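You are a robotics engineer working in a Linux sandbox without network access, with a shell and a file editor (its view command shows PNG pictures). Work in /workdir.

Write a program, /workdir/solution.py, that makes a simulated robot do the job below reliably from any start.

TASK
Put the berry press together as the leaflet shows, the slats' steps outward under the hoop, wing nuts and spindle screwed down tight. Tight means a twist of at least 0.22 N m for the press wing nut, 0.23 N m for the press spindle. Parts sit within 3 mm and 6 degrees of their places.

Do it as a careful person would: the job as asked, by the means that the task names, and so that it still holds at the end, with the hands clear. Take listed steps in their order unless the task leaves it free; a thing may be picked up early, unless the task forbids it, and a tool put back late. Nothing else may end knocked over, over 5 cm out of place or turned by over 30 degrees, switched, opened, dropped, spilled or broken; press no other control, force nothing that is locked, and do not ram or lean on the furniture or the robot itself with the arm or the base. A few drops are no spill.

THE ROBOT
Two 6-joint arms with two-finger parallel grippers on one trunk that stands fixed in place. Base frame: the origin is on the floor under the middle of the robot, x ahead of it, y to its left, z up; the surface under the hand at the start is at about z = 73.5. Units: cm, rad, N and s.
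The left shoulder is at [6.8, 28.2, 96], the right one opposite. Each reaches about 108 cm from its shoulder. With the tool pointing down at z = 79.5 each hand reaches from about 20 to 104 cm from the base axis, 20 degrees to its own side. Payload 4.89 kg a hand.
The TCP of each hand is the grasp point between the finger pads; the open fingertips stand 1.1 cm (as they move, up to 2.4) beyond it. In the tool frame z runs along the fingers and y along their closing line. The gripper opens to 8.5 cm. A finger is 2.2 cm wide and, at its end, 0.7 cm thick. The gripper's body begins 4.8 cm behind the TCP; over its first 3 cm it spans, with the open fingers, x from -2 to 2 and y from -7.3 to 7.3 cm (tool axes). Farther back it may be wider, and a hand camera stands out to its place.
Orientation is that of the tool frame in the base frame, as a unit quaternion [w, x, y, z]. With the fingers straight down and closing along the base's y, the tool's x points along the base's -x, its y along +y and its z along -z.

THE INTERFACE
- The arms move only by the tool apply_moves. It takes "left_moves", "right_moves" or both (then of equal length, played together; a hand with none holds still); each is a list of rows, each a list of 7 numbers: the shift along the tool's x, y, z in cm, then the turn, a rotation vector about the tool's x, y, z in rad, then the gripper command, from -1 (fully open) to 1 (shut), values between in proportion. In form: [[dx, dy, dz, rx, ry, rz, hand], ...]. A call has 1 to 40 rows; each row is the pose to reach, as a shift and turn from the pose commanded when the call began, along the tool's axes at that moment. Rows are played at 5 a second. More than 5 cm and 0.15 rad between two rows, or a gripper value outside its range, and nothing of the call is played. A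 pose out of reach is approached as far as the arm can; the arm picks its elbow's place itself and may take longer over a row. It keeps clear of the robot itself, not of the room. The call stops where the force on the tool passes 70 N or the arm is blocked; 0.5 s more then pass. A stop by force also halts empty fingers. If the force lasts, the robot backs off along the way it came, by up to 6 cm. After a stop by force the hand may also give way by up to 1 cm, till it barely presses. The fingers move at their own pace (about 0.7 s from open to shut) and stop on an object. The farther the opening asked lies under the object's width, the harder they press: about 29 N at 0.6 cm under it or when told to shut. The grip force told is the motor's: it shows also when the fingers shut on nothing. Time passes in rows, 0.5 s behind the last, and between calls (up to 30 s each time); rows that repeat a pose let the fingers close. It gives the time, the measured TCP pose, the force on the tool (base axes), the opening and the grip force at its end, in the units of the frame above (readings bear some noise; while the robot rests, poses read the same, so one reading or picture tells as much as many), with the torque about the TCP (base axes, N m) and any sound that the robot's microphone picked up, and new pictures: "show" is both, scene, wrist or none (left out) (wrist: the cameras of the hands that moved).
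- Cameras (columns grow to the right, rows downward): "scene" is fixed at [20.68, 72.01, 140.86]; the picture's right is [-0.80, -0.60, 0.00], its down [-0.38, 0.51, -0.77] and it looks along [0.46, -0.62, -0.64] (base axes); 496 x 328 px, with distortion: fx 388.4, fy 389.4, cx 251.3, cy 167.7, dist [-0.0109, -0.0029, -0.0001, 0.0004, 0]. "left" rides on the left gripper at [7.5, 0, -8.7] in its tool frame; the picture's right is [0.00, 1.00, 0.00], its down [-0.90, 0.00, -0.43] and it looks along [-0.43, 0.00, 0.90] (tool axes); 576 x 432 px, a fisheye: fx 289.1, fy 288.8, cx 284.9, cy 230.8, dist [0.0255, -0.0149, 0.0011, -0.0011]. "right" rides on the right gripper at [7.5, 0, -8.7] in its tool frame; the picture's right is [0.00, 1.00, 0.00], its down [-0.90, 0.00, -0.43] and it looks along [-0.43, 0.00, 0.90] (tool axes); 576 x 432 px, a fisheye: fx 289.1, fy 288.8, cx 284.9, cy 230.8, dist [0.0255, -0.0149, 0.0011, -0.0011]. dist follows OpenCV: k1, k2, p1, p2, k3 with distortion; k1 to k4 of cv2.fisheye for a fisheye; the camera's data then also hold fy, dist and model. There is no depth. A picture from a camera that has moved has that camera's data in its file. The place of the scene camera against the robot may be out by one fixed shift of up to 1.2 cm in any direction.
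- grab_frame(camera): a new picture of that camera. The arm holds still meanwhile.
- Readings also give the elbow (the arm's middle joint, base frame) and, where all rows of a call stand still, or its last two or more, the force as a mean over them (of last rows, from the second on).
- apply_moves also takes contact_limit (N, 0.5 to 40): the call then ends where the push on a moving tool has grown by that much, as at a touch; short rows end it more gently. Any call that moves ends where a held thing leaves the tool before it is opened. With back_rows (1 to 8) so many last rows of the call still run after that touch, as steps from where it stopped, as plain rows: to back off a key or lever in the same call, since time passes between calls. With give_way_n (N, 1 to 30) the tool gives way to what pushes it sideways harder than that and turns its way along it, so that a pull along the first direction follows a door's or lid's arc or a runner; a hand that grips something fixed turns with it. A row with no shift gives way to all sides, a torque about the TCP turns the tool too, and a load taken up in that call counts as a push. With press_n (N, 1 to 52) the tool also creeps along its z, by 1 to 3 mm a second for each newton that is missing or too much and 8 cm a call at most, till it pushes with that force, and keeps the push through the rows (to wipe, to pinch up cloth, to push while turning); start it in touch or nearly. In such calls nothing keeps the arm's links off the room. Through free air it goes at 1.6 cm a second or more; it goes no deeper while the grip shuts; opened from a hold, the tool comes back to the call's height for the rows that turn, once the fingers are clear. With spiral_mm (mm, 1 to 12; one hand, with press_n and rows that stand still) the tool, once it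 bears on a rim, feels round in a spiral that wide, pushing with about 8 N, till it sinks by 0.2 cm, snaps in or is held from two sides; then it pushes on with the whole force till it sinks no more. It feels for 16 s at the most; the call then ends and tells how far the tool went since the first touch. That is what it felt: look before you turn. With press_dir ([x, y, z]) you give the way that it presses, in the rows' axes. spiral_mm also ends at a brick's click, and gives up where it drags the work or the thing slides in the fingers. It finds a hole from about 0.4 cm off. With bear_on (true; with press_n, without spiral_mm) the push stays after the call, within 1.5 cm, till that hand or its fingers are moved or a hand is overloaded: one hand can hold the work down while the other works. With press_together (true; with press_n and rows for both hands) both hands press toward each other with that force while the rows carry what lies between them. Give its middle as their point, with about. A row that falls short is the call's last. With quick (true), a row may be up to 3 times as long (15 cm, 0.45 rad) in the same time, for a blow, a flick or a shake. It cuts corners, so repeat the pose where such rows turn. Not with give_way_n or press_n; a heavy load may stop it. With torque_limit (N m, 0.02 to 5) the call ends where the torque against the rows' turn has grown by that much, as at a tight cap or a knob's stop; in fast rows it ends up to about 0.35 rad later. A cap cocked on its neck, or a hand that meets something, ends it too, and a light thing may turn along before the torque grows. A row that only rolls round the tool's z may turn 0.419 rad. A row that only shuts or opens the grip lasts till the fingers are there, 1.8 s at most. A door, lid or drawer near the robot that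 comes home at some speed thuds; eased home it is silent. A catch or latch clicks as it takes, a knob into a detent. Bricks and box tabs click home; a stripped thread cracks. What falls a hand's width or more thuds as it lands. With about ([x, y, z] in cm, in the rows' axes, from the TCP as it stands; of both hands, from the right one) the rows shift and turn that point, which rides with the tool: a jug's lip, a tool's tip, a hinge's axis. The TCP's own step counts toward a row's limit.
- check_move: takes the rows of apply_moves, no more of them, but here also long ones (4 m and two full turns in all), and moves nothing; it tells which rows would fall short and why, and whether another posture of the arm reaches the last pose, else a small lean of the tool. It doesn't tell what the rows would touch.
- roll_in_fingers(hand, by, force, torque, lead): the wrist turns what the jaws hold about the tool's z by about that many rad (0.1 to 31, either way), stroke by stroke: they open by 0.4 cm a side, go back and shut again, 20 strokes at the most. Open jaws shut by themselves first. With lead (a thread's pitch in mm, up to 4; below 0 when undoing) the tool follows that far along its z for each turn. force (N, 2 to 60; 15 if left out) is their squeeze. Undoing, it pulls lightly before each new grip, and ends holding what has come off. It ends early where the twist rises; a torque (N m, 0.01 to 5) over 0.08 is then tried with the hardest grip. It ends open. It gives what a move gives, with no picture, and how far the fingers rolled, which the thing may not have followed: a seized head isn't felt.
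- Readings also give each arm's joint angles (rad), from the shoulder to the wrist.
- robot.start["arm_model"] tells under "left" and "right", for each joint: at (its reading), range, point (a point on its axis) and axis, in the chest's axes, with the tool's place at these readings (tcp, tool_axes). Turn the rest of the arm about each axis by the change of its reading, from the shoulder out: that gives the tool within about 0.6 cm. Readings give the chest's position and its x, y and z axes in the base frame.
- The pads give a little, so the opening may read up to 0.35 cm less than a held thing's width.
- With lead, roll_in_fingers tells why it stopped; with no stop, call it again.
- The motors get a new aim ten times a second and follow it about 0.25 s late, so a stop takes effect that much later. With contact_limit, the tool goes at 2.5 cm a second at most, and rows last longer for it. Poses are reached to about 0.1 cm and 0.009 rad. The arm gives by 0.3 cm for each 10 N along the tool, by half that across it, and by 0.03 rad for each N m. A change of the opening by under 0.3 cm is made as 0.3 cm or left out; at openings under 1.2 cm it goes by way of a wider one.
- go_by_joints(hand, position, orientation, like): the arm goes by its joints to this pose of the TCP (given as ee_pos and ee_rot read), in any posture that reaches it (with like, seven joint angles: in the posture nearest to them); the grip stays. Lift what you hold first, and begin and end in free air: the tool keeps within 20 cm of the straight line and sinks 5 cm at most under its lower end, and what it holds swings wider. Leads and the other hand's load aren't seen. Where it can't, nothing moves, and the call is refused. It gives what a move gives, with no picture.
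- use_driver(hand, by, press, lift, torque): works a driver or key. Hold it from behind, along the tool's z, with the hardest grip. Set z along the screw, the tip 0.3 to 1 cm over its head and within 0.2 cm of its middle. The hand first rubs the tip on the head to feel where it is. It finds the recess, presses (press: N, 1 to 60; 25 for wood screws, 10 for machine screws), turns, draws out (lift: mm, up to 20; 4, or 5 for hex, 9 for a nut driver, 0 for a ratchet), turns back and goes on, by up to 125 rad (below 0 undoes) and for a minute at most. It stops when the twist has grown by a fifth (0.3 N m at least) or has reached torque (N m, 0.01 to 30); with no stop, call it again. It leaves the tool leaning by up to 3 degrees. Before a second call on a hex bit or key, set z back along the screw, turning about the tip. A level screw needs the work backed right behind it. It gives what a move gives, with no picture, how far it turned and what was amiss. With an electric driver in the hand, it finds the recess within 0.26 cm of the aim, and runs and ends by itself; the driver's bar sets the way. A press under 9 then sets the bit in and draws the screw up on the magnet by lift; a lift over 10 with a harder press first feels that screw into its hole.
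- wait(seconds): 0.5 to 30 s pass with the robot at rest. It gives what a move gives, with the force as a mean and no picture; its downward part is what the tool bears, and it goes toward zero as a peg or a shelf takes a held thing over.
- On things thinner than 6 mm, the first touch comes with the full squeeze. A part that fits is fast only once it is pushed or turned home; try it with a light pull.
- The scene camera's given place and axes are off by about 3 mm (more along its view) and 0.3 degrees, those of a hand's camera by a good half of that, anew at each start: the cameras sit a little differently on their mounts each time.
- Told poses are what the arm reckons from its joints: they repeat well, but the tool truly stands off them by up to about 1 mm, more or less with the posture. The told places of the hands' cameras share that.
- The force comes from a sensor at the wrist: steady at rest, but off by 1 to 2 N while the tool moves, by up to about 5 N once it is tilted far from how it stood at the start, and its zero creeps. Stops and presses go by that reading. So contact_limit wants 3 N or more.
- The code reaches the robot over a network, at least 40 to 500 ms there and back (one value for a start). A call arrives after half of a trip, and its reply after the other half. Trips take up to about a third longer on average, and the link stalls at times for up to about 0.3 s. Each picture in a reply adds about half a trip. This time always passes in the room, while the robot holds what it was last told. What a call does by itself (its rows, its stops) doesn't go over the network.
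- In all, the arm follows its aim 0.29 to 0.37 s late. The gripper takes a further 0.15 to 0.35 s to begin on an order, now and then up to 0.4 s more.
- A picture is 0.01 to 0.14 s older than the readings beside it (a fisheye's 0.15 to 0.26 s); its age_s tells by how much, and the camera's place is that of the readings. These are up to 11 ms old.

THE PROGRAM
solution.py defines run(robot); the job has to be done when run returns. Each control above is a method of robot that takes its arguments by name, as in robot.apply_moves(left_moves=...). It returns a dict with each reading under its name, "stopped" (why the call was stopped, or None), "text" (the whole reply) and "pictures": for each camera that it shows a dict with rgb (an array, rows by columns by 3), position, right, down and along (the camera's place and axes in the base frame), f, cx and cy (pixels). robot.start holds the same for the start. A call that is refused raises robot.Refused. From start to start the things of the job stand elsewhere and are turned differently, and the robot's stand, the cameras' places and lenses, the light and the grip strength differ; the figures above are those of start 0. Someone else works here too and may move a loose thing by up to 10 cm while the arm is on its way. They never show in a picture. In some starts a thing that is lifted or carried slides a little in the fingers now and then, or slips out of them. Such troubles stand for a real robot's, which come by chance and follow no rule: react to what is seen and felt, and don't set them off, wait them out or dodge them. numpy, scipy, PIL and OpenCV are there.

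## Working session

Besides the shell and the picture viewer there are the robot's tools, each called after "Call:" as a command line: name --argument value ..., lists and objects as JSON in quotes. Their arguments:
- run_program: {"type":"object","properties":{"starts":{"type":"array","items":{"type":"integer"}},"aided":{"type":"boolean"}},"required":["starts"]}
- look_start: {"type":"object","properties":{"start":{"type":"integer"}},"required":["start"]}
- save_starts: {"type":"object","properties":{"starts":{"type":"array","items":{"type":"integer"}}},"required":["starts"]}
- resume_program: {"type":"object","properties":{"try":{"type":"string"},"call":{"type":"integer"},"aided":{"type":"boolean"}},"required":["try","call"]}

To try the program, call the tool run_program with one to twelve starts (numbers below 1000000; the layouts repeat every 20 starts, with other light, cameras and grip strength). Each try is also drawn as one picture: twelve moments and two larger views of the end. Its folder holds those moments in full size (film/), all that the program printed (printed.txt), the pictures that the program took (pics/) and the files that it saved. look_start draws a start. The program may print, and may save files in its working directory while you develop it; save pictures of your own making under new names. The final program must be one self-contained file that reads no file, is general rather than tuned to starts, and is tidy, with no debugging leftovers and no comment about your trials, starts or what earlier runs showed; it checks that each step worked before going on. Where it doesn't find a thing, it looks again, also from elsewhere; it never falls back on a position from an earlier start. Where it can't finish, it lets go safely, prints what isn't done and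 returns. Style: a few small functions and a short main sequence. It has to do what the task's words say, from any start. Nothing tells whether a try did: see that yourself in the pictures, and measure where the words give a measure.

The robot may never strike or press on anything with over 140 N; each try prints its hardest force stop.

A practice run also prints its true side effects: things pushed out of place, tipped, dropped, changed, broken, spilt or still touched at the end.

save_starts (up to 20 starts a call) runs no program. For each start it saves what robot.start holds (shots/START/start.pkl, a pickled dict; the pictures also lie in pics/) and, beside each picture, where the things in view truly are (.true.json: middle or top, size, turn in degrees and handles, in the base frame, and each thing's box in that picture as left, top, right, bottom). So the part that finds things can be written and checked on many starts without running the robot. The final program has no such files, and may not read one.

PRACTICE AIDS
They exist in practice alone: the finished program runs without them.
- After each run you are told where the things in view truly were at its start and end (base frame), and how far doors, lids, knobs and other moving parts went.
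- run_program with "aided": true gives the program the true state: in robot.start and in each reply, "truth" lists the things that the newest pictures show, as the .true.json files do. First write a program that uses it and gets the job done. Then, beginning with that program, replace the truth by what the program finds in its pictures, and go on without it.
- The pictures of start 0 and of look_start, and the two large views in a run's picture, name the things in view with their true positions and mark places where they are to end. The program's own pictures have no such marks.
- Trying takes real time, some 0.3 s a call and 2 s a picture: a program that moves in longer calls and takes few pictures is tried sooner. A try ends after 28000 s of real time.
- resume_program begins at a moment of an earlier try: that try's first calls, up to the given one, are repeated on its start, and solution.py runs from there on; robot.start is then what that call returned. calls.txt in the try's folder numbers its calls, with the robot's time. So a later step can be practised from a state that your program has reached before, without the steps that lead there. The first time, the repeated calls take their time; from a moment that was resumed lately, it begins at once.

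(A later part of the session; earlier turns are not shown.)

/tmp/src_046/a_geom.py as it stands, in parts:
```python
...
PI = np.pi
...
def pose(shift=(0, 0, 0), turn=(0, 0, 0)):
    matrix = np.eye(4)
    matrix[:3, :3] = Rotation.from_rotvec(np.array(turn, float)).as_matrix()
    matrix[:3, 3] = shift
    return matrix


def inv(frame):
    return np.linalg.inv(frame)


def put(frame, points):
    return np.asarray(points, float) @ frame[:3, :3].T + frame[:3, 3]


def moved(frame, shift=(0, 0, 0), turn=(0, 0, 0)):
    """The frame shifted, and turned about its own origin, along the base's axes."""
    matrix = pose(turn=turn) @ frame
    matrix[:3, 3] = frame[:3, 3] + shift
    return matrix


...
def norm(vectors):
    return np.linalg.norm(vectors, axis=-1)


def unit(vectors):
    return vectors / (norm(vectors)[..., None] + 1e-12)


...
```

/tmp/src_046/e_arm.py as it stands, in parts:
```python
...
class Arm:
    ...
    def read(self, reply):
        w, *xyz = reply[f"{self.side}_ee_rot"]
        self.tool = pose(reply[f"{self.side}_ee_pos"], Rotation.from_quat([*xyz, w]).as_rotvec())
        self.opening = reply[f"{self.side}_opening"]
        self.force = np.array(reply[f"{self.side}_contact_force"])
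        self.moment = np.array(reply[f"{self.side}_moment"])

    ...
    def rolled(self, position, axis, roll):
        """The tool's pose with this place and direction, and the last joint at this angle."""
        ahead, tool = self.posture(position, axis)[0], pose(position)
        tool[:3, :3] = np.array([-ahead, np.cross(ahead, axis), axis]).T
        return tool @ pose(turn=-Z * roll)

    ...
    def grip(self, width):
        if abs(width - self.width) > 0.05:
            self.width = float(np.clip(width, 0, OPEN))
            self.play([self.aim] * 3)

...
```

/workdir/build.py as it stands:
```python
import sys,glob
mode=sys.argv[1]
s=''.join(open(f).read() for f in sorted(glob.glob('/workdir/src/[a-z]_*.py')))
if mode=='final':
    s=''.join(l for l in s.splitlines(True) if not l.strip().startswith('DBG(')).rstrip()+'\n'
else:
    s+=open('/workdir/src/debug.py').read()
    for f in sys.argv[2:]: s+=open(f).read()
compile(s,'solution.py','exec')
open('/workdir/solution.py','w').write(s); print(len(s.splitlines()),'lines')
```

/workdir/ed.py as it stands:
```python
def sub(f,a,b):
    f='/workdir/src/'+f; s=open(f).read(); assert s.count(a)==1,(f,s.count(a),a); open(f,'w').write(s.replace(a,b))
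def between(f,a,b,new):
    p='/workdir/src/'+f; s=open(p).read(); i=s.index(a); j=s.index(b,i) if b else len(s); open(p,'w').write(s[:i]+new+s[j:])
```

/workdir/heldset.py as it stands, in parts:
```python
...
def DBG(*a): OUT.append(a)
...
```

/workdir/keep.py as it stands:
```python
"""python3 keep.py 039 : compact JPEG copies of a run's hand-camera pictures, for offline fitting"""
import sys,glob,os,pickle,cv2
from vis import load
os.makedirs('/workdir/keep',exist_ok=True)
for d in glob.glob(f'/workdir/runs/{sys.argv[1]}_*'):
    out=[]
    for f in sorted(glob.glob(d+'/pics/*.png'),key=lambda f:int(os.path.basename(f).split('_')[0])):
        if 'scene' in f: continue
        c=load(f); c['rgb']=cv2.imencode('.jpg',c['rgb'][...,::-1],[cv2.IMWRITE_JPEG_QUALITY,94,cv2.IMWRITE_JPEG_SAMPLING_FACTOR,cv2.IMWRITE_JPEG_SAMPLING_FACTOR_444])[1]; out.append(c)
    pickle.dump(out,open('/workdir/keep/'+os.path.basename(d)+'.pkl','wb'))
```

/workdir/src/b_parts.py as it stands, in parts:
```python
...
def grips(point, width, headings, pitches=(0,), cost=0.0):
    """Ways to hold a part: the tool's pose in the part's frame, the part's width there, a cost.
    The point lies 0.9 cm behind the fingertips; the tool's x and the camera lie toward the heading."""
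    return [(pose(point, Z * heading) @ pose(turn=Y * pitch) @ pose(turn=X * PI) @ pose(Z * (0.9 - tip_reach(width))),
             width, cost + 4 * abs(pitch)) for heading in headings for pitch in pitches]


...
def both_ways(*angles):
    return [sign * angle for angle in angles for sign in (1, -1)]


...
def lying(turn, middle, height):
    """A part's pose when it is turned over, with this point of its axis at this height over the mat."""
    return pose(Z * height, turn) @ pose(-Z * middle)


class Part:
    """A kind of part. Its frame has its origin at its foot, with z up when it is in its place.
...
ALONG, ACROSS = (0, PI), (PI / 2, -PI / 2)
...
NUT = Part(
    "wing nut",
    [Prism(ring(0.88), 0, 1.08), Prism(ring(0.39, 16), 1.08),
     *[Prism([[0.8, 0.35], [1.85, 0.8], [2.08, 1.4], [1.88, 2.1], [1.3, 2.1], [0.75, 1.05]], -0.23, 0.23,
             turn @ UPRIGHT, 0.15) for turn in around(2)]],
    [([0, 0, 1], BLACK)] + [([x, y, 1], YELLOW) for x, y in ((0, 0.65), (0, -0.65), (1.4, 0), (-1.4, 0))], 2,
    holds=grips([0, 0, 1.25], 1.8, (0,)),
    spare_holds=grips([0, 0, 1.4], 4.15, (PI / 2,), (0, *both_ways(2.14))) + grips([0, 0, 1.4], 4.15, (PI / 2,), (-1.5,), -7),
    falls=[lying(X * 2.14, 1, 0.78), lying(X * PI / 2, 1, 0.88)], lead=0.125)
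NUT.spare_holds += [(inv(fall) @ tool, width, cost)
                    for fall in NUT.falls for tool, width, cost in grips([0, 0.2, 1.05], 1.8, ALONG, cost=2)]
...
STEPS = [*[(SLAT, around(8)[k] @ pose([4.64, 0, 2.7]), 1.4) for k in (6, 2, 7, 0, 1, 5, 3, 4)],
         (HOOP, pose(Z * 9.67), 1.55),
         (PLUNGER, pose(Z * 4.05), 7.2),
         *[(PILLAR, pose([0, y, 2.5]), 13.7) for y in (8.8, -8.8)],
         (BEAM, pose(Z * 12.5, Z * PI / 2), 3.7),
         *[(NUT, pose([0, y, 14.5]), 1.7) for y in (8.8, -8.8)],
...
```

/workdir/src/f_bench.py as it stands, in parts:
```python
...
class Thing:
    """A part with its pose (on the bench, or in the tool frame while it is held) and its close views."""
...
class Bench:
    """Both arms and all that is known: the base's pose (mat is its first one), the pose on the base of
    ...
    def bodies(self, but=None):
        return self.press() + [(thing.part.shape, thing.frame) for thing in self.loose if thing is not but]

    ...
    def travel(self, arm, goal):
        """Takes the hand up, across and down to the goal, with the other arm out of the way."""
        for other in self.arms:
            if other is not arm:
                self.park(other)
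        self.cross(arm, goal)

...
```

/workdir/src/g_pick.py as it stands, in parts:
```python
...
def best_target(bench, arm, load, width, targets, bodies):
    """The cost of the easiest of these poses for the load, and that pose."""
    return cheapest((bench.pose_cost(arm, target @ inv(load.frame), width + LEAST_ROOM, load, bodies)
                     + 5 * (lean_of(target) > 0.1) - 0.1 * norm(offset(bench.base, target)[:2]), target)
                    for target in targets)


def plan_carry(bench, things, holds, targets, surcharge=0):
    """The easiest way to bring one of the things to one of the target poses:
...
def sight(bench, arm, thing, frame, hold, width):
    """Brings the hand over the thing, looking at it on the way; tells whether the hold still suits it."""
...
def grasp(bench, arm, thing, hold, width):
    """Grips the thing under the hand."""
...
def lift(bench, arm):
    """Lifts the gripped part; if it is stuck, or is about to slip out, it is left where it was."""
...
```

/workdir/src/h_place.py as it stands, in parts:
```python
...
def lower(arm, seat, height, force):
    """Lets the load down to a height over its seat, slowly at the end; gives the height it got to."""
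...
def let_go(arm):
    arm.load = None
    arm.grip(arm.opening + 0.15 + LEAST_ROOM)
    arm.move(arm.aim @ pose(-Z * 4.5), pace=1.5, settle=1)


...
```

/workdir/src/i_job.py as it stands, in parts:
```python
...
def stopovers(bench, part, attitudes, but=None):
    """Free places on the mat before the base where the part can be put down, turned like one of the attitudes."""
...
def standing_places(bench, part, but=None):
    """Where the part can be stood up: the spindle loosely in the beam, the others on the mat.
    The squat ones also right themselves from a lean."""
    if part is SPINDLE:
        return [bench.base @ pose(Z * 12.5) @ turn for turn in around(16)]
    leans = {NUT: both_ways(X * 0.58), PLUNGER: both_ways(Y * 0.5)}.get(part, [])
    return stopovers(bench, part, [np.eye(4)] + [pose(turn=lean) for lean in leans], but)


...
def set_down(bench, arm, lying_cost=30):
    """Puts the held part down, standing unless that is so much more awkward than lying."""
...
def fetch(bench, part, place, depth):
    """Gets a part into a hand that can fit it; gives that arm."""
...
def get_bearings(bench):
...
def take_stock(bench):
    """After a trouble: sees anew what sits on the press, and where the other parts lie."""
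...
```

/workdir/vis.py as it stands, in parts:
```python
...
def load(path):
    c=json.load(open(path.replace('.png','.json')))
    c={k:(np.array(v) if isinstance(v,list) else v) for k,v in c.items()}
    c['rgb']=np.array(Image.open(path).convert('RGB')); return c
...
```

Call:
run_program --starts '[24,25,27,28,30,31]' --aided true

```text
start 24: the program ran to its end; ended at 667 s after 232 calls; force stops 0; side effects: none; picture: runs/049_start24/film.png
truly, at the start (base frame, cm): berry press base middle [61.4, -8.5, 82.5], turned -90.0 degrees; basket slat middle [62.5, 31.0, 78.6], turned 180.0 degrees; basket slat middle [62.5, 24.2, 78.6], turned 180.0 degrees; basket slat middle [62.5, 17.4, 78.6], turned 180.0 degrees; basket slat middle [62.5, 10.6, 78.6], turned 180.0 degrees; basket slat middle [70.0, 31.0, 78.6], turned 180.0 degrees; basket slat middle [70.0, 24.2, 78.6], turned 180.0 degrees; basket slat middle [70.0, 17.4, 78.6], turned 180.0 degrees; basket slat middle [70.0, 10.6, 78.6], turned 180.0 degrees; basket hoop middle [50.0, 20.5, 75.9], turned 0.0 degrees; pressing plunger middle [68.0, -31.0, 77.5], turned -90.0 degrees; press pillar middle [69.5, -40.5, 79.4], turned -90.0 degrees; press pillar middle [69.5, -47.5, 79.4], turned -90.0 degrees; press beam middle [44.0, -32.6, 76.5], turned 100.0 degrees; press wing nut middle [51.6, -42.8, 75.4], turned -103.0 degrees; press wing nut middle [51.9, -30.4, 75.4], turned -8.0 degrees
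truly, at the end (base frame, cm): berry press base middle [61.4, -8.5, 82.5], turned -90.0 degrees; basket slat middle [62.5, 31.0, 78.6], turned 180.0 degrees; basket slat middle [62.5, 24.2, 78.6], turned 180.0 degrees; basket slat middle [62.5, 17.4, 78.6], turned 180.0 degrees; basket slat middle [62.5, 10.6, 78.6], turned 180.0 degrees; basket slat middle [70.0, 31.0, 78.6], turned 180.0 degrees; basket slat middle [70.0, 24.2, 78.6], turned 180.0 degrees; basket slat middle [70.0, 17.4, 78.6], turned 180.0 degrees; basket slat middle [70.0, 10.6, 78.6], turned 180.0 degrees; basket hoop middle [50.0, 20.5, 75.9], turned 0.0 degrees; pressing plunger middle [68.0, -31.0, 77.5], turned -90.0 degrees; press pillar middle [69.5, -40.5, 79.4], turned -90.0 degrees; press pillar middle [69.5, -47.5, 79.4], turned -90.0 degrees; press beam middle [44.0, -32.6, 76.5], turned 100.0 degrees; press wing nut middle [51.6, -42.8, 75.4], turned -103.0 degrees; press wing nut middle [46.1, 0.3, 75.2], turned 1.0 degrees

start 25: the program ran to its end; ended at 565 s after 220 calls; force stops 0; side effects: none; picture: runs/049_start25/film.png
truly, at the start (base frame, cm): berry press base middle [71.3, 5.3, 82.5], turned -90.0 degrees; basket slat middle [72.6, 44.8, 78.6], turned 180.0 degrees; basket slat middle [72.6, 38.0, 78.6], turned 180.0 degrees; basket slat middle [72.5, 31.2, 78.6], turned 180.0 degrees; basket slat middle [72.5, 24.4, 78.6], turned 180.0 degrees; basket slat middle [80.1, 44.8, 78.6], turned 180.0 degrees; basket slat middle [80.1, 38.0, 78.6], turned 180.0 degrees; basket slat middle [80.0, 31.2, 78.6], turned 180.0 degrees; basket slat middle [80.0, 24.4, 78.6], turned 180.0 degrees; basket hoop middle [62.5, 39.6, 75.5], turned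 170.0 degrees; pressing plunger middle [78.3, -13.9, 77.5], turned -84.0 degrees; press pillar middle [79.3, -26.7, 79.4], turned -90.0 degrees; press pillar middle [79.3, -33.7, 79.4], turned -90.0 degrees; press beam middle [54.3, -24.6, 76.6], turned 109.0 degrees; press wing nut middle [74.1, -22.7, 75.4], turned 138.0 degrees; press wing nut middle [67.4, -11.1, 75.4], turned -59.0 degrees
truly, at the end (base frame, cm): berry press base middle [71.3, 5.3, 82.5], turned -90.0 degrees; basket slat middle [72.6, 44.8, 78.6], turned 180.0 degrees; basket slat middle [72.6, 38.0, 78.6], turned 180.0 degrees; basket slat middle [72.5, 31.2, 78.6], turned 180.0 degrees; basket slat middle [72.5, 24.4, 78.6], turned 180.0 degrees; basket slat middle [80.1, 44.8, 78.6], turned 180.0 degrees; basket slat middle [80.1, 38.0, 78.6], turned 180.0 degrees; basket slat middle [80.0, 31.2, 78.6], turned 180.0 degrees; basket slat middle [80.0, 24.4, 78.6], turned 180.0 degrees; basket hoop middle [62.5, 39.6, 75.5], turned 170.0 degrees; pressing plunger middle [78.3, -13.9, 77.5], turned -84.0 degrees; press pillar middle [79.3, -26.7, 79.4], turned -90.0 degrees; press pillar middle [79.3, -33.7, 79.4], turned -90.0 degrees; press beam middle [54.3, -24.6, 76.6], turned 109.0 degrees; press wing nut middle [74.1, -22.7, 75.4], turned 138.0 degrees; press wing nut middle [56.0, 14.4, 75.2], turned 177.0 degrees

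start 27: the program ran to its end; ended at 643 s after 233 calls; force stops 0; side effects: none; picture: runs/049_start27/film.png
truly, at the start (base frame, cm): berry press base middle [71.4, -3.5, 82.5], turned -90.0 degrees; basket slat middle [72.5, 36.0, 78.6], turned 180.0 degrees; basket slat middle [72.5, 29.2, 78.6], turned 180.0 degrees; basket slat middle [72.5, 22.4, 78.6], turned 180.0 degrees; basket slat middle [72.5, 15.6, 78.6], turned 180.0 degrees; basket slat middle [80.0, 36.0, 78.6], turned 180.0 degrees; basket slat middle [80.0, 29.2, 78.6], turned 180.0 degrees; basket slat middle [80.0, 22.4, 78.6], turned 180.0 degrees; basket slat middle [80.0, 15.6, 78.6], turned 180.0 degrees; basket hoop middle [60.0, 25.5, 75.9], turned 0.0 degrees; pressing plunger middle [80.7, -22.3, 77.5], turned -134.0 degrees; press pillar middle [79.5, -35.5, 79.4], turned -90.0 degrees; press pillar middle [79.5, -42.5, 79.4], turned -90.0 degrees; press beam middle [56.5, -32.5, 76.6], turned -90.0 degrees; press wing nut middle [74.8, -33.7, 75.4], turned -162.0 degrees; press wing nut middle [70.7, -22.3, 75.4], turned -133.0 degrees
truly, at the end (base frame, cm): berry press base middle [71.4, -3.5, 82.5], turned -90.0 degrees; basket slat middle [72.5, 36.0, 78.6], turned 180.0 degrees; basket slat middle [72.5, 29.2, 78.6], turned 180.0 degrees; basket slat middle [72.5, 22.4, 78.6], turned 180.0 degrees; basket slat middle [72.5, 15.6, 78.6], turned 180.0 degrees; basket slat middle [80.0, 36.0, 78.6], turned 180.0 degrees; basket slat middle [80.0, 29.2, 78.6], turned 180.0 degrees; basket slat middle [80.0, 22.4, 78.6], turned 180.0 degrees; basket slat middle [80.0, 15.6, 78.6], turned 180.0 degrees; basket hoop middle [60.0, 25.5, 75.9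], turned 0.0 degrees; pressing plunger middle [80.7, -22.3, 77.5], turned -134.0 degrees; press pillar middle [79.5, -35.5, 79.4], turned -90.0 degrees; press pillar middle [79.5, -42.5, 79.4], turned -90.0 degrees; press beam middle [56.5, -32.5, 76.6], turned -90.0 degrees; press wing nut middle [74.8, -33.7, 75.4], turned -162.0 degrees; press wing nut middle [55.9, 5.4, 75.4], turned 179.0 degrees

start 28: the program ran to its end; ended at 708 s after 227 calls; force stops 0; side effects: none; picture: runs/049_start28/film.png
truly, at the start (base frame, cm): berry press base middle [76.4, 1.5, 82.5], turned -90.0 degrees; basket slat middle [77.5, 41.0, 78.6], turned 180.0 degrees; basket slat middle [77.5, 34.2, 78.6], turned 180.0 degrees; basket slat middle [77.5, 27.4, 78.6], turned 180.0 degrees; basket slat middle [77.5, 20.6, 78.6], turned 180.0 degrees; basket slat middle [85.0, 41.0, 78.6], turned 180.0 degrees; basket slat middle [85.0, 34.2, 78.6], turned 180.0 degrees; basket slat middle [85.0, 27.4, 78.6], turned 180.0 degrees; basket slat middle [85.0, 20.6, 78.6], turned 180.0 degrees; basket hoop middle [65.7, 32.8, 75.9], turned 149.0 degrees; pressing plunger middle [83.0, -21.0, 77.5], turned -90.0 degrees; press pillar middle [84.5, -30.5, 79.4], turned -90.0 degrees; press pillar middle [84.5, -37.5, 79.4], turned -90.0 degrees; press beam middle [61.4, -31.2, 76.6], turned -69.0 degrees; press wing nut middle [72.1, -34.5, 75.4], turned -102.0 degrees; press wing nut middle [80.0, -35.1, 75.4], turned 82.0 degrees
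truly, at the end (base frame, cm): berry press base middle [76.4, 1.5, 82.5], turned -90.0 degrees; basket slat middle [77.5, 41.0, 78.6], turned 180.0 degrees; basket slat middle [77.5, 34.2, 78.6], turned 180.0 degrees; basket slat middle [77.5, 27.4, 78.6], turned 180.0 degrees; basket slat middle [77.5, 20.6, 78.6], turned 180.0 degrees; basket slat middle [85.0, 41.0, 78.6], turned 180.0 degrees; basket slat middle [85.0, 34.2, 78.6], turned 180.0 degrees; basket slat middle [85.0, 27.4, 78.6], turned 180.0 degrees; basket slat middle [85.0, 20.6, 78.6], turned 180.0 degrees; basket hoop middle [65.7, 32.8, 75.9], turned 149.0 degrees; pressing plunger middle [83.0, -21.0, 77.5], turned -90.0 degrees; press pillar middle [84.5, -30.5, 79.4], turned -90.0 degrees; press pillar middle [84.5, -37.5, 79.4], turned -90.0 degrees; press beam middle [61.4, -31.2, 76.6], turned -69.0 degrees; press wing nut middle [61.0, -7.3, 75.2], turned -180.0 degrees; press wing nut middle [80.0, -35.1, 75.4], turned 82.0 degrees

start 30: the program ran to its end; ended at 648 s after 233 calls; force stops 0; side effects: none; picture: runs/049_start30/film.png
truly, at the start (base frame, cm): berry press base middle [71.7, 5.9, 82.5], turned -89.0 degrees; basket slat middle [72.2, 45.4, 78.6], turned -179.0 degrees; basket slat middle [72.3, 38.6, 78.6], turned -179.0 degrees; basket slat middle [72.4, 31.8, 78.6], turned -179.0 degrees; basket slat middle [72.5, 25.0, 78.6], turned -179.0 degrees; basket slat middle [79.7, 45.5, 78.6], turned -179.0 degrees; basket slat middle [79.8, 38.7, 78.6], turned -179.0 degrees; basket slat middle [79.9, 32.0, 78.6], turned -179.0 degrees; basket slat middle [80.0, 25.2, 78.6], turned -179.0 degrees; basket hoop middle [61.0, 35.0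, 75.9], turned 99.0 degrees; pressing plunger middle [77.3, -13.2, 77.5], turned 54.0 degrees; press pillar middle [80.4, -25.9, 79.4], turned -89.0 degrees; press pillar middle [80.5, -32.9, 79.4], turned -89.0 degrees; press beam middle [57.1, -33.1, 76.2], turned 116.0 degrees; press wing nut middle [71.0, -26.8, 75.4], turned -66.0 degrees; press wing nut middle [62.4, -10.8, 75.4], turned -165.0 degrees
truly, at the end (base frame, cm): berry press base middle [71.7, 5.9, 82.5], turned -89.0 degrees; basket slat middle [72.2, 45.4, 78.6], turned -179.0 degrees; basket slat middle [72.3, 38.6, 78.6], turned -179.0 degrees; basket slat middle [72.4, 31.8, 78.6], turned -179.0 degrees; basket slat middle [72.5, 25.0, 78.6], turned -179.0 degrees; basket slat middle [79.7, 45.5, 78.6], turned -179.0 degrees; basket slat middle [79.8, 38.7, 78.6], turned -179.0 degrees; basket slat middle [79.9, 32.0, 78.6], turned -179.0 degrees; basket slat middle [80.0, 25.2, 78.6], turned -179.0 degrees; basket hoop middle [61.0, 35.0, 75.9], turned 99.0 degrees; pressing plunger middle [77.3, -13.2, 77.5], turned 54.0 degrees; press pillar middle [80.4, -25.9, 79.4], turned -89.0 degrees; press pillar middle [80.5, -32.9, 79.4], turned -89.0 degrees; press beam middle [57.1, -33.1, 76.2], turned 116.0 degrees; press wing nut middle [71.0, -26.8, 75.4], turned -66.0 degrees; press wing nut middle [57.0, -4.1, 75.4], turned 170.0 degrees

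start 31: the program ran to its end; ended at 643 s after 228 calls; force stops 0; side effects: none; picture: runs/049_start31/film.png
truly, at the start (base frame, cm): berry press base middle [71.4, -3.5, 82.5], turned -90.0 degrees; basket slat middle [72.5, 36.0, 78.6], turned 180.0 degrees; basket slat middle [72.5, 29.2, 78.6], turned 180.0 degrees; basket slat middle [72.5, 22.4, 78.6], turned 180.0 degrees; basket slat middle [72.5, 15.6, 78.6], turned 180.0 degrees; basket slat middle [80.0, 36.0, 78.6], turned 180.0 degrees; basket slat middle [80.0, 29.2, 78.6], turned 180.0 degrees; basket slat middle [80.0, 22.4, 78.6], turned 180.0 degrees; basket slat middle [80.0, 15.6, 78.6], turned 180.0 degrees; basket hoop middle [60.0, 25.5, 75.9], turned 0.0 degrees; pressing plunger middle [78.0, -26.0, 77.5], turned -90.0 degrees; press pillar middle [79.5, -35.5, 79.4], turned -90.0 degrees; press pillar middle [79.5, -42.5, 79.4], turned -90.0 degrees; press beam middle [56.4, -28.8, 76.5], turned 59.0 degrees; press wing nut middle [75.2, -39.2, 75.4], turned 80.0 degrees; press wing nut middle [70.3, -31.8, 75.4], turned 171.0 degrees
truly, at the end (base frame, cm): berry press base middle [71.4, -3.5, 82.5], turned -90.0 degrees; basket slat middle [72.5, 36.0, 78.6], turned 180.0 degrees; basket slat middle [72.5, 29.2, 78.6], turned 180.0 degrees; basket slat middle [72.5, 22.4, 78.6], turned 180.0 degrees; basket slat middle [72.5, 15.6, 78.6], turned 180.0 degrees; basket slat middle [80.0, 36.0, 78.6], turned 180.0 degrees; basket slat middle [80.0, 29.2, 78.6], turned 180.0 degrees; basket slat middle [80.0, 22.4, 78.6], turned 180.0 degrees; basket slat middle [80.0, 15.6, 78.6], turned 180.0 degrees; basket hoop middle [60.0, 25.5, 75.9],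 turned 0.0 degrees; pressing plunger middle [78.0, -26.0, 77.5], turned -90.0 degrees; press pillar middle [79.5, -35.5, 79.4], turned -90.0 degrees; press pillar middle [79.5, -42.5, 79.4], turned -90.0 degrees; press beam middle [56.4, -28.8, 76.5], turned 59.0 degrees; press wing nut middle [55.8, -12.3, 75.4], turned -179.0 degrees; press wing nut middle [70.3, -31.8, 75.4], turned 171.0 degrees
```

```bash
cd /workdir; python3 keep.py 049; cat > nutsum.py <<'E'
import glob,re,sys
for d in sorted(glob.glob(f'runs/{sys.argv[1]}_*')):
    L=open(d+'/log.txt').read().splitlines(); print(d, [l for l in L if 'calibrated' in l][-1].split(']')[1].split()[-1]); s=''
    for l in L:
        w=l.split()
        if ' TRY ' in l: s=f"  {w[1]} {w[3]} {float(w[4]):.0f}"
        if ' gripped' in l: s+=' dz'+re.search(r'\[(.*?)\]',l)[1].split()[2]+' o'+l.split('] ')[1].split()[0]+' f'+w[-1][:-1]
        if ' held' in l: s+=' '+l.split('nut')[1].strip()
        if ' HELD' in l: s+=' cost'+w[-1]
        if ' lowered' in l: s+=' low'+re.search(r'\[(.*?)\]',l)[1].split()[2]
        if ' FAIL' in l: s+=' FAIL'
        if ' FOUND' in l: print((s if 'topple' not in s else s[:14]),'->',l.split(',')[-1][:-1])
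E
python3 nutsum.py 049
```

```text
runs/049_start24 0.1
  v18 topple 7 ->  123
  v24 D 13 dz0.03 o4.21 f0.9 [-0.03 -0.07 0.01]d[1.4 0.6 1.8] 0.64 4.21 cost3.99 low0.15 ->  90Traceback (most recent call last):
  File "/workdir/nutsum.py", line 8, in <module>
    if ' held' in l: s+=' '+l.split('nut')[1].strip()
                            ~~~~~~~~~~~~~~^^^
IndexError: list index out of range
```

```bash
cd /workdir && sed -i "s/' held' in l/' held wing' in l/" nutsum.py; python3 nutsum.py 049
```

```text
runs/049_start24 0.1
  v18 topple 7 ->  123
  v24 D 13 dz0.03 o4.21 f0.9 [-0.03 -0.07 0.01]d[1.4 0.6 1.8] 0.64 4.21 cost3.99 low0.15 ->  90
  v31 E0 5 dz-0.08 o4.13 f0.5 [-0.1 0.02 0.02]d[0.1 -0.6 -1.5] 0.63 4.13 cost5.69 FAIL ->  90
  v38 E1 5 dz0.05 o4.13 f3. [0.09 0.03 0.07]d[0. -1. -1.1] 0.62 4.13 cost5.73 low-0. ->  0
  v45 topple 7 ->  123
  v51 A 14 dz-0. o4.21 f0.4 [0.03 -0.08 -0.03]d[2.4 -0.7 1.7] 0.64 4.21 cost6.04 low0.19 ->  0
  v58 topple 7 ->  123
  v64 B 14 dz0.06 o4.21 f5.1 [0.05 -0.06 0.09]d[2.2 -1.5 0.9] 0.66 4.21 cost6.12 low0.14 ->  0
  v71 topple 7 ->  123
runs/049_start25 0.
  v18 topple 7 ->  90
  v24 E1 5 dz0.14 o4.10 f2. [-0. -0.01 0.14]d[1.6 -0.4 -0.3] 0.52 4.10 cost5.65 low0.1 ->  0
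  v31 topple 7 ->  123
  v37 C 31 dz0.22 o4.22 f6. [0.09 0.01 0.07]d[0.4 -1.8 -0.5] 0.63 4.22 cost6.14 low0.19 ->  0
  v44 topple 8 ->  123
  v50 D 13 dz0.07 o4.22 f0.9 [-0.02 0.01 0.09]d[1.4 1.8 -0.4] 0.60 4.22 cost3.92 low-0.06 ->  90
  v57 E0 6 dz0.35 o1.67 f6.2 FAIL ->  123
  v62 A 14 dz-0.02 o4.22 f1.3 [0.01 0.02 -0.03]d[-0.5 -1.5 -0.5] 0.61 4.22 cost6.11 low0.17 ->  0
  v69 topple 8 ->  123
runs/049_start27 0.1
  v18 topple 7 ->  123
  v24 C 17 dz0.22 o4.20 f5.6 [0.1 -0.04 0.12]d[1.3 -1. 0.7] 0.64 4.20 cost6.06 low0.14 ->  0
  v31 topple 7 ->  123
  v37 D 13 dz-0.01 o4.20 f0.5 [0. 0. 0.]d[-0. 0. 0.] 0.61 4.20 cost4.03 low0.15 ->  90
  v44 E0 5 dz-0.08 o4.12 f0.8 [0.04 0.02 0.01]d[-1. -1.1 -0.2] 0.60 4.12 cost5.79 low0.03 ->  0
  v51 topple 7 ->  123
  v57 A 14 dz-0.02 o4.20 f1.1 [-0. -0.04 0.01]d[1.1 -1.3 1.] 0.64 4.20 cost6.09 low0.15 ->  0
  v64 topple 8 ->  123
  v70 B 14 dz0.03 o4.20 f3. [0.08 0.01 0.08]d[-0.2 -1.2 -0.1] 0.63 4.20 cost6.08 low0.17 ->  0
runs/049_start28 -0.
  v18 topple 7 ->  123
  v24 C 16 dz0.22 o4.19 f2.8 [0.03 0.04 0.04]d[-1.9 -2.8 -1.2] 0.65 4.19 cost6.23 low0.14 ->  0
  v31 topple 7 ->  123
  v37 D 13 dz0.02 o4.19 f0.5 [-0.14 -0.01 0.04]d[-0.6 -0.8 0.2] 0.56 4.19 cost4.07 low0.03 ->  90
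  v44 E0 5 dz0.07 o0.00 f2.1 FAIL ->  123
  v49 A 14 dz-0.02 o4.19 f2.7 [0. -0. 0.]d[0. -0. 0.] 0.57 4.19 cost5.96 low0.05 ->  0
  v56 topple 8 ->  123
  v62 B 14 dz0.08 o4.19 f0.7 [0.03 -0.02 -0.04]d[-0.5 -2.7 0.6] 0.63 4.19 cost6.24 low0.16 ->  0
  v69 topple 7 ->  123
runs/049_start30 0.
  v18 topple 7 ->  123
  v24 D 13 dz-0.05 o4.20 f-0.2 [-0.01 0.01 -0.01]d[-0. 0. 0.] 0.59 4.20 cost4.04 low0.16 ->  90
  v31 E0 5 dz0.73 o2.76 f14.1 FAIL ->  123
  v36 A 14 dz-0.09 o4.20 f2.5 [0. -0.03 0.]d[-0.4 0.9 1.6] 0.63 4.20 cost5.84 low0.11 ->  0
  v43 topple 7 ->  123
  v49 B 14 dz0.02 o4.20 f0.3 [0.07 0.01 0.02]d[-2.6 -1.9 0.7] 0.64 4.20 cost6.15 low0.11 ->  0
  v56 topple 7 ->  123
  v62 C 20 dz0.15 o4.20 f3.2 FAIL ->  90
  v68 E0 17 dz0.78 o2.72 f17.6 FAIL ->  0
runs/049_start31 0.
  v18 topple 7 ->  123
  v24 D 13 dz-0. o4.20 f1. [-0.05 -0.01 -0.09]d[-0.3 -2.6 0.7] 0.56 4.20 cost4.24 low-0.03 ->  90
  v31 E0 5 dz0.08 o0.45 f0.6 FAIL ->  0
  v36 topple 7 ->  123
  v42 A 14 dz0.04 o4.20 f0.4 [-0.02 -0.02 -0.05]d[0. -1.2 1.] 0.61 4.20 cost6.08 low0.07 ->  0
  v49 topple 7 ->  123
  v55 B 14 dz0.12 o4.20 f2.7 [0.02 -0.02 -0.03]d[0. -1.2 0.8] 0.60 4.20 cost6.08 low0.13 ->  0
  v62 topple 7 ->  123
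  v68 C 15 dz0.29 o4.20 f6.8 [0.16 -0.01 0.1]d[0.7 -2.3 0.2] 0.60 4.20 cost6.20 low0.13 ->  0
```

```bash
cd /workdir && cat > /tmp/e.py <<'E'
exec(open('/workdir/ed.py').read())
between('b_parts.py','    spare_holds=grips([0, 0, 1.4], 4.15','NUT.spare_holds','''    spare_holds=grips([0, 0, 1.4], 4.15, (PI / 2,)) + grips([0, 0, 1.07], 4.15, (PI / 2,), (-1.62,), cost=-5),
    falls=[lying(X * 2.14, 1, 0.78)] + [lying(X * PI / 2, 1, 0.86) @ pose(turn=roll) for roll in both_ways(Z * 0.3)],
    lead=0.125)
''')
sub('i_job.py','{NUT: both_ways(X * 0.58)','{NUT: both_ways(X * 0.65)')
E
python3 /tmp/e.py; sed -n '/^NUT = /,/^SPINDLE/p' src/b_parts.py
cat > /tmp/t.py <<'E'
exec(open('feas.py').read())
with Pool(2) as p:
    for r in p.imap(job,[(n,s,k,x,y) for n,s,ks in (('NUT',14,(0,1)),) for k in ks for x,y in ((-14,-18),(-14,0),(-12,14),(6,-16))]): print(r,flush=True)
E
time timeout 570 python3 - < /tmp/t.py; grep -h -B3 "FAIL" runs/049_start24/log.txt runs/049_start30/log.txt | grep -v "sight\|TRY" | cut -c1-200
```

```text
NUT = Part(
    "wing nut",
    [Prism(ring(0.88), 0, 1.08), Prism(ring(0.39, 16), 1.08),
     *[Prism([[0.8, 0.35], [1.85, 0.8], [2.08, 1.4], [1.88, 2.1], [1.3, 2.1], [0.75, 1.05]], -0.23, 0.23,
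             turn @ UPRIGHT, 0.15) for turn in around(2)]],
    [([0, 0, 1], BLACK)] + [([x, y, 1], YELLOW) for x, y in ((0, 0.65), (0, -0.65), (1.4, 0), (-1.4, 0))], 2,
    holds=grips([0, 0, 1.25], 1.8, (0,)),
    spare_holds=grips([0, 0, 1.4], 4.15, (PI / 2,)) + grips([0, 0, 1.07], 4.15, (PI / 2,), (-1.62,), cost=-5),
    falls=[lying(X * 2.14, 1, 0.78)] + [lying(X * PI / 2, 1, 0.86) @ pose(turn=roll) for roll in both_ways(Z * 0.3)],
    lead=0.125)
NUT.spare_holds += [(inv(fall) @ tool, width, cost)
                    for fall in NUT.falls for tool, width, cost in grips([0, 0.2, 1.05], 1.8, ALONG, cost=2)]
SPINDLE = Part(
NUT fall0 at -14,-18: 17S 1 ok | 18S 1 ok | 26L 17S 1 ok | 17S 1 ok | 17S 1 ok | 17S 1 ok
NUT fall0 at -14,0:  X59s |  X93s | 26L 17S 1 ok | 23S 1 ok | 17S 1 ok | 17S 1 ok
NUT fall0 at -12,14: 26L 17S 1 ok | 26L 17S 1 ok | 19S 1 ok | 17S 1 ok | 17S 1 ok | 17S 1 ok
NUT fall0 at 6,-16: 17S 1 ok | 22S 1 ok | 27L 17S 1 ok | 26L 17S 1 ok | 26L 17S 1 ok | 18S 1 ok
NUT fall1 at -14,-18: 40S 1 ok | 40S 1 ok | 40S 1 ok | 40S 1 ok | 40S 1 ok | 40S 1 ok
NUT fall1 at -14,0: 40S 1 ok | 40S 1 ok |  X49s |  X83s |  X90s | 40S 1 ok
NUT fall1 at -12,14: 40S 1 ok | 40S 1 ok |  X49s |  X41s | 40S 1 ok | 40S 1 ok
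NUT fall1 at 6,-16:  X49s | 40S 1 ok | 40S 1 ok |  X49s |  X49s |  X50s
c98 v36 held wing nut [-0.1 0.02 0.02]d[0.1 -0.6 -1.5] 0.63 4.13
c98 v36 HELD E0 5.69
c99 v36 TEXT ['stopped in row 21 (right hand): the held thing left the tool; the commanded pose is now the measured one']
c99 v36 FAIL E0 the right arm stopped in row 21 (right hand): the held thing left the tool; the commanded pose is now the measured one
--
c95 v34 gripped [0.17 -0.06 0.73]d[-0.1 -0. 0.3] 2.76 [0.6 -0.5 14.1]
c95 v34 FAIL E0 the fingers missed the wing nut
--
c200 v65 gripped [-0.08 0. 0.15]d[0.1 0.1 0.1] 4.20 [0.6 -1.5 3.2]
c202 v66 TEXT ['stopped in row 6 (left hand): the held thing left the tool; the commanded pose is now the measured one']
c203 v66 FAIL C the wing nut slipped out of the fingers
--
c224 v71 gripped [0.14 -0.15 0.78]d[-0.1 0.2 0.2] 2.72 [-0.5 0.1 17.6]
c224 v71 FAIL E0 the fingers missed the wing nut
real	2m6.067s
user	3m42.874s
sys	0m0.178s
```

```bash
cd /workdir && cat > /tmp/e.py <<'E'
exec(open('/workdir/ed.py').read())
between('b_parts.py','NUT.spare_holds +=','SPINDLE = Part(','''NUT.spare_holds += [(inv(fall) @ tool, width, cost) for fall, y in zip(NUT.falls, (0.27, 0.12, 0.12))
                    for tool, width, cost in grips([0, y, 1.05], 1.8, ALONG, cost=2)]
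''')
E
python3 /tmp/e.py
cat > /tmp/t.py <<'E'
exec(open('feas.py').read())
with Pool(2) as p:
    for r in p.imap(job,[(n,s,k,x,y) for n,s,ks in (('NUT',14,(1,)),) for k in ks for x,y in ((-14,-18),(-14,0),(-12,14),(6,-16))]): print(r,flush=True)
E
time timeout 570 python3 - < /tmp/t.py
cat > h_fall.py <<'E'

# drops parts on purpose from a height, then lets the ordinary loop recover them (only the dropped part is stood up again)
def _main(robot):
    bench = Bench(robot); get_bearings(bench)
    rng = np.random.default_rng(int(abs(bench.base[0, 3]) * 1e4))
    for step in (13, 13, 13, 9):
        part, place, depth = STEPS[step]
        Bench.open_steps = lambda self: [step] + [s for s in range(16) if s != step]
        for attempt in range(9):
            try:
                if attempt: take_stock(bench)
                arm = fetch(bench, part, place, depth)
                if attempt:
                    DBG('RECOVERED', part.name, attempt); set_down(bench, arm); break
                spot = put(bench.mat, [rng.uniform(-15, -12), rng.uniform(-9, 9), 14])
                bench.travel(arm, arm.rolled(spot, unit(-Z + np.r_[rng.uniform(-.6, .6, 2), 0] * (1 if part is NUT else .5)), rng.uniform(-.5, .5)))
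                arm.load = None; arm.grip(8); DBG('DROPPED', part.name)
            except Trouble as e:
                DBG('TROUBLE', e)
        else:
            DBG('LOST', part.name); return
E
```

```text
NUT fall1 at -14,-18: 16S 1 ok | 16S 1 ok | 16S 1 ok | 16S 1 ok | 16S 1 ok | 16S 1 ok
NUT fall1 at -14,0: 17S 1 ok | 17S 1 ok | 16S 1 ok |  X50s |  X61s | 16S 1 ok
NUT fall1 at -12,14: 16S 1 ok | 16S 1 ok | 16S 1 ok | 16S 1 ok | 16S 1 ok | 16S 1 ok
NUT fall1 at 6,-16: 16S 1 ok | 16S 1 ok | 16S 1 ok | 16S 1 ok | 16S 1 ok | 16S 1 ok
real	0m45.359s
user	1m21.346s
sys	0m0.137s
```

```bash
cd /workdir && cat > h_fall.py <<'E'

# lays or drops parts on purpose, then lets the ordinary loop recover them
def _carry(bench, thing, holds, targets):
    targets = [t for t in targets if t[0, 2] < 0.15 and abs(put(inv(bench.mat), t[:3, 3])[1]) > 5]
    _, arm, thing, frame, hold, width = plan_carry(bench, [thing], holds, targets)
    sight(bench, arm, thing, frame, hold, width); grasp(bench, arm, thing, hold, width); lift(bench, arm)
    target = best_target(bench, arm, Thing(NUT, inv(hold)), arm.opening, targets, bench.bodies())[1]
    seat = target @ inv(arm.load.frame)
    bench.travel(arm, moved(seat, Z * 2)); any(lower(arm, seat, -1, force) < 0.3 for force in (3, 4)); let_go(arm)
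    return target

def _main(robot):
    bench = Bench(robot); get_bearings(bench)
    rng = np.random.default_rng(int(abs(bench.base[0, 3]) * 1e4))
    other = [t for t in bench.loose if t.part is NUT][1].frame[:3, 3]
    def hide(): bench.loose = [t for t in bench.loose if not (t.part is NUT and norm(t.frame[:3, 3] - other) < 1.5)]
    for step, how in ((13, 'roll'), (13, 'drop'), (13, 'roll'), (9, 'drop')):
        part, place, depth = STEPS[step]
        Bench.open_steps = lambda self: [step] + [s for s in range(16) if s != step]
        hide()
        try:
            if how == 'roll':
                thing = [t for t in bench.loose if t.part is NUT][0]
                t = _carry(bench, thing, grips([0, 0, 1.4], 4.15, (PI / 2,), both_ways(0.75)), stopovers(bench, NUT, [pose(turn=l) for l in both_ways(X * PI / 2)], thing))
            else:
                arm = fetch(bench, part, place, depth)
                spot = put(bench.mat, [rng.uniform(-14, -13), rng.uniform(-9, 9), 12 if part is NUT else 11])
                axis = unit(-Z + np.r_[rng.uniform(0, .6), rng.uniform(-.6, .6), 0]) if part is NUT else unit(np.array([0.9, 0.9, -0.55]))
                bench.travel(arm, arm.rolled(spot - axis * (0 if part is NUT else 4), axis, rng.uniform(-.5, .5) + (0 if part is NUT else 2.2)))
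                arm.load = None; arm.grip(8)
        except Trouble as e:
            DBG('TROUBLE (setup)', e)
        DBG('DROPPED', part.name, how)
        for attempt in range(6):
            try:
                take_stock(bench); hide()
                arm = fetch(bench, part, place, depth)
                DBG('RECOVERED', part.name, attempt); set_down(bench, arm); break
            except Trouble as e:
                DBG('TROUBLE', e)
        else:
            DBG('LOST', part.name); return
E
python3 build.py dev h_fall.py
```

```text
1569 lines
```

Call:
run_program --starts '[24,25,28,31]' --aided true

```text
start 24: the program ran to its end; ended at 873 s after 254 calls; force stops 0; side effects: none; picture: runs/050_start24/film.png
truly, at the start (base frame, cm): berry press base middle [61.4, -8.5, 82.5], turned -90.0 degrees; basket slat middle [62.5, 31.0, 78.6], turned 180.0 degrees; basket slat middle [62.5, 24.2, 78.6], turned 180.0 degrees; basket slat middle [62.5, 17.4, 78.6], turned 180.0 degrees; basket slat middle [62.5, 10.6, 78.6], turned 180.0 degrees; basket slat middle [70.0, 31.0, 78.6], turned 180.0 degrees; basket slat middle [70.0, 24.2, 78.6], turned 180.0 degrees; basket slat middle [70.0, 17.4, 78.6], turned 180.0 degrees; basket slat middle [70.0, 10.6, 78.6], turned 180.0 degrees; basket hoop middle [50.0, 20.5, 75.9], turned 0.0 degrees; pressing plunger middle [68.0, -31.0, 77.5], turned -90.0 degrees; press pillar middle [69.5, -40.5, 79.4], turned -90.0 degrees; press pillar middle [69.5, -47.5, 79.4], turned -90.0 degrees; press beam middle [44.0, -32.6, 76.5], turned 100.0 degrees; press wing nut middle [51.6, -42.8, 75.4], turned -103.0 degrees; press wing nut middle [51.9, -30.4, 75.4], turned -8.0 degrees
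truly, at the end (base frame, cm): berry press base middle [61.4, -8.5, 82.5], turned -90.0 degrees; basket slat middle [62.5, 31.0, 78.6], turned 180.0 degrees; basket slat middle [62.5, 24.2, 78.6], turned 180.0 degrees; basket slat middle [62.5, 17.4, 78.6], turned 180.0 degrees; basket slat middle [62.5, 10.6, 78.6], turned 180.0 degrees; basket slat middle [70.0, 31.0, 78.6], turned 180.0 degrees; basket slat middle [70.0, 24.2, 78.6], turned 180.0 degrees; basket slat middle [70.0, 17.4, 78.6], turned 180.0 degrees; basket slat middle [70.0, 10.6, 78.6], turned 180.0 degrees; basket hoop middle [50.0, 20.5, 75.9], turned 0.0 degrees; pressing plunger middle [47.4, -8.5, 77.5], turned 28.0 degrees; press pillar middle [69.5, -40.5, 79.4], turned -90.0 degrees; press pillar middle [69.5, -47.5, 79.4], turned -90.0 degrees; press beam middle [44.0, -32.6, 76.5], turned 100.0 degrees; press wing nut middle [51.6, -42.8, 75.4], turned -103.0 degrees; press wing nut middle [46.0, 1.7, 75.4], turned -46.0 degrees

start 25: the program ran to its end; ended at 751 s after 248 calls; force stops 0; side effects: none; picture: runs/050_start25/film.png
truly, at the start (base frame, cm): berry press base middle [71.3, 5.3, 82.5], turned -90.0 degrees; basket slat middle [72.6, 44.8, 78.6], turned 180.0 degrees; basket slat middle [72.6, 38.0, 78.6], turned 180.0 degrees; basket slat middle [72.5, 31.2, 78.6], turned 180.0 degrees; basket slat middle [72.5, 24.4, 78.6], turned 180.0 degrees; basket slat middle [80.1, 44.8, 78.6], turned 180.0 degrees; basket slat middle [80.1, 38.0, 78.6], turned 180.0 degrees; basket slat middle [80.0, 31.2, 78.6], turned 180.0 degrees; basket slat middle [80.0, 24.4, 78.6], turned 180.0 degrees; basket hoop middle [62.5, 39.6, 75.5], turned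 170.0 degrees; pressing plunger middle [78.3, -13.9, 77.5], turned -84.0 degrees; press pillar middle [79.3, -26.7, 79.4], turned -90.0 degrees; press pillar middle [79.3, -33.7, 79.4], turned -90.0 degrees; press beam middle [54.3, -24.6, 76.6], turned 109.0 degrees; press wing nut middle [74.1, -22.7, 75.4], turned 138.0 degrees; press wing nut middle [67.4, -11.1, 75.4], turned -59.0 degrees
truly, at the end (base frame, cm): berry press base middle [71.3, 5.3, 82.5], turned -90.0 degrees; basket slat middle [72.6, 44.8, 78.6], turned 180.0 degrees; basket slat middle [72.6, 38.0, 78.6], turned 180.0 degrees; basket slat middle [72.5, 31.2, 78.6], turned 180.0 degrees; basket slat middle [72.5, 24.4, 78.6], turned 180.0 degrees; basket slat middle [80.1, 44.8, 78.6], turned 180.0 degrees; basket slat middle [80.1, 38.0, 78.6], turned 180.0 degrees; basket slat middle [80.0, 31.2, 78.6], turned 180.0 degrees; basket slat middle [80.0, 24.4, 78.6], turned 180.0 degrees; basket hoop middle [62.5, 39.6, 75.5], turned 170.0 degrees; pressing plunger middle [55.9, 15.3, 77.5], turned 78.0 degrees; press pillar middle [79.3, -26.7, 79.4], turned -90.0 degrees; press pillar middle [79.3, -33.7, 79.4], turned -90.0 degrees; press beam middle [54.3, -24.6, 76.6], turned 109.0 degrees; press wing nut middle [74.1, -22.7, 75.4], turned 138.0 degrees; press wing nut middle [56.0, -4.5, 75.4], turned -45.0 degrees

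start 28: the program ran to its end; ended at 902 s after 249 calls; force stops 0; side effects: none; picture: runs/050_start28/film.png
truly, at the start (base frame, cm): berry press base middle [76.4, 1.5, 82.5], turned -90.0 degrees; basket slat middle [77.5, 41.0, 78.6], turned 180.0 degrees; basket slat middle [77.5, 34.2, 78.6], turned 180.0 degrees; basket slat middle [77.5, 27.4, 78.6], turned 180.0 degrees; basket slat middle [77.5, 20.6, 78.6], turned 180.0 degrees; basket slat middle [85.0, 41.0, 78.6], turned 180.0 degrees; basket slat middle [85.0, 34.2, 78.6], turned 180.0 degrees; basket slat middle [85.0, 27.4, 78.6], turned 180.0 degrees; basket slat middle [85.0, 20.6, 78.6], turned 180.0 degrees; basket hoop middle [65.7, 32.8, 75.9], turned 149.0 degrees; pressing plunger middle [83.0, -21.0, 77.5], turned -90.0 degrees; press pillar middle [84.5, -30.5, 79.4], turned -90.0 degrees; press pillar middle [84.5, -37.5, 79.4], turned -90.0 degrees; press beam middle [61.4, -31.2, 76.6], turned -69.0 degrees; press wing nut middle [72.1, -34.5, 75.4], turned -102.0 degrees; press wing nut middle [80.0, -35.1, 75.4], turned 82.0 degrees
truly, at the end (base frame, cm): berry press base middle [76.4, 1.5, 82.5], turned -90.0 degrees; basket slat middle [77.5, 41.0, 78.6], turned 180.0 degrees; basket slat middle [77.5, 34.2, 78.6], turned 180.0 degrees; basket slat middle [77.5, 27.4, 78.6], turned 180.0 degrees; basket slat middle [77.5, 20.6, 78.6], turned 180.0 degrees; basket slat middle [85.0, 41.0, 78.6], turned 180.0 degrees; basket slat middle [85.0, 34.2, 78.6], turned 180.0 degrees; basket slat middle [85.0, 27.4, 78.6], turned 180.0 degrees; basket slat middle [85.0, 20.6, 78.6], turned 180.0 degrees; basket hoop middle [65.7, 32.8, 75.9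], turned 149.0 degrees; pressing plunger middle [61.0, 11.4, 77.5], turned 110.0 degrees; press pillar middle [84.5, -30.5, 79.4], turned -90.0 degrees; press pillar middle [84.5, -37.5, 79.4], turned -90.0 degrees; press beam middle [61.4, -31.2, 76.6], turned -69.0 degrees; press wing nut middle [60.9, -8.6, 75.4], turned 135.0 degrees; press wing nut middle [80.0, -35.1, 75.4], turned 82.0 degrees

start 31: the program crashed; ended at 127 s after 40 calls; force stops 0; side effects: none; picture: runs/050_start31/film.png
truly, at the start (base frame, cm): berry press base middle [71.4, -3.5, 82.5], turned -90.0 degrees; basket slat middle [72.5, 36.0, 78.6], turned 180.0 degrees; basket slat middle [72.5, 29.2, 78.6], turned 180.0 degrees; basket slat middle [72.5, 22.4, 78.6], turned 180.0 degrees; basket slat middle [72.5, 15.6, 78.6], turned 180.0 degrees; basket slat middle [80.0, 36.0, 78.6], turned 180.0 degrees; basket slat middle [80.0, 29.2, 78.6], turned 180.0 degrees; basket slat middle [80.0, 22.4, 78.6], turned 180.0 degrees; basket slat middle [80.0, 15.6, 78.6], turned 180.0 degrees; basket hoop middle [60.0, 25.5, 75.9], turned 0.0 degrees; pressing plunger middle [78.0, -26.0, 77.5], turned -90.0 degrees; press pillar middle [79.5, -35.5, 79.4], turned -90.0 degrees; press pillar middle [79.5, -42.5, 79.4], turned -90.0 degrees; press beam middle [56.4, -28.8, 76.5], turned 59.0 degrees; press wing nut middle [75.2, -39.2, 75.4], turned 80.0 degrees; press wing nut middle [70.3, -31.8, 75.4], turned 171.0 degrees
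truly, at the end (base frame, cm): berry press base middle [71.4, -3.5, 82.5], turned -90.0 degrees; basket slat middle [72.5, 36.0, 78.6], turned 180.0 degrees; basket slat middle [72.5, 29.2, 78.6], turned 180.0 degrees; basket slat middle [72.5, 22.4, 78.6], turned 180.0 degrees; basket slat middle [72.5, 15.6, 78.6], turned 180.0 degrees; basket slat middle [80.0, 36.0, 78.6], turned 180.0 degrees; basket slat middle [80.0, 29.2, 78.6], turned 180.0 degrees; basket slat middle [80.0, 22.4, 78.6], turned 180.0 degrees; basket slat middle [80.0, 15.6, 78.6], turned 180.0 degrees; basket hoop middle [60.0, 25.5, 75.9], turned 0.0 degrees; pressing plunger middle [78.0, -26.0, 77.5], turned -90.0 degrees; press pillar middle [79.5, -35.5, 79.4], turned -90.0 degrees; press pillar middle [79.5, -42.5, 79.4], turned -90.0 degrees; press beam middle [56.4, -28.8, 76.5], turned 59.0 degrees; press wing nut middle [75.2, -39.2, 75.4], turned 80.0 degrees; press wing nut middle [70.3, -31.8, 75.4], turned 171.0 degrees
Traceback (most recent call last):
  File "solution.py", line 1522, in run
    try: _main(_Spy(robot))
         ~~~~~^^^^^^^^^^^^^
  File "solution.py", line 1551, in _main
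    t = _carry(bench, thing, grips([0, 0, 1.4], 4.15, (PI / 2,), both_ways(0.75)), stopovers(bench, NUT, [pose(turn=l) for l in both_ways(X * PI / 2)], thing))
  File "solution.py", line 1532, in _carry
    _, arm, thing, frame, hold, width = plan_carry(bench, [thing], holds, targets)
    ^^^^^^^^^^^^^^^^^^^^^^^^^^^^^^^^^
ValueError: not enough values to unpack (expected 6, got 2)
```

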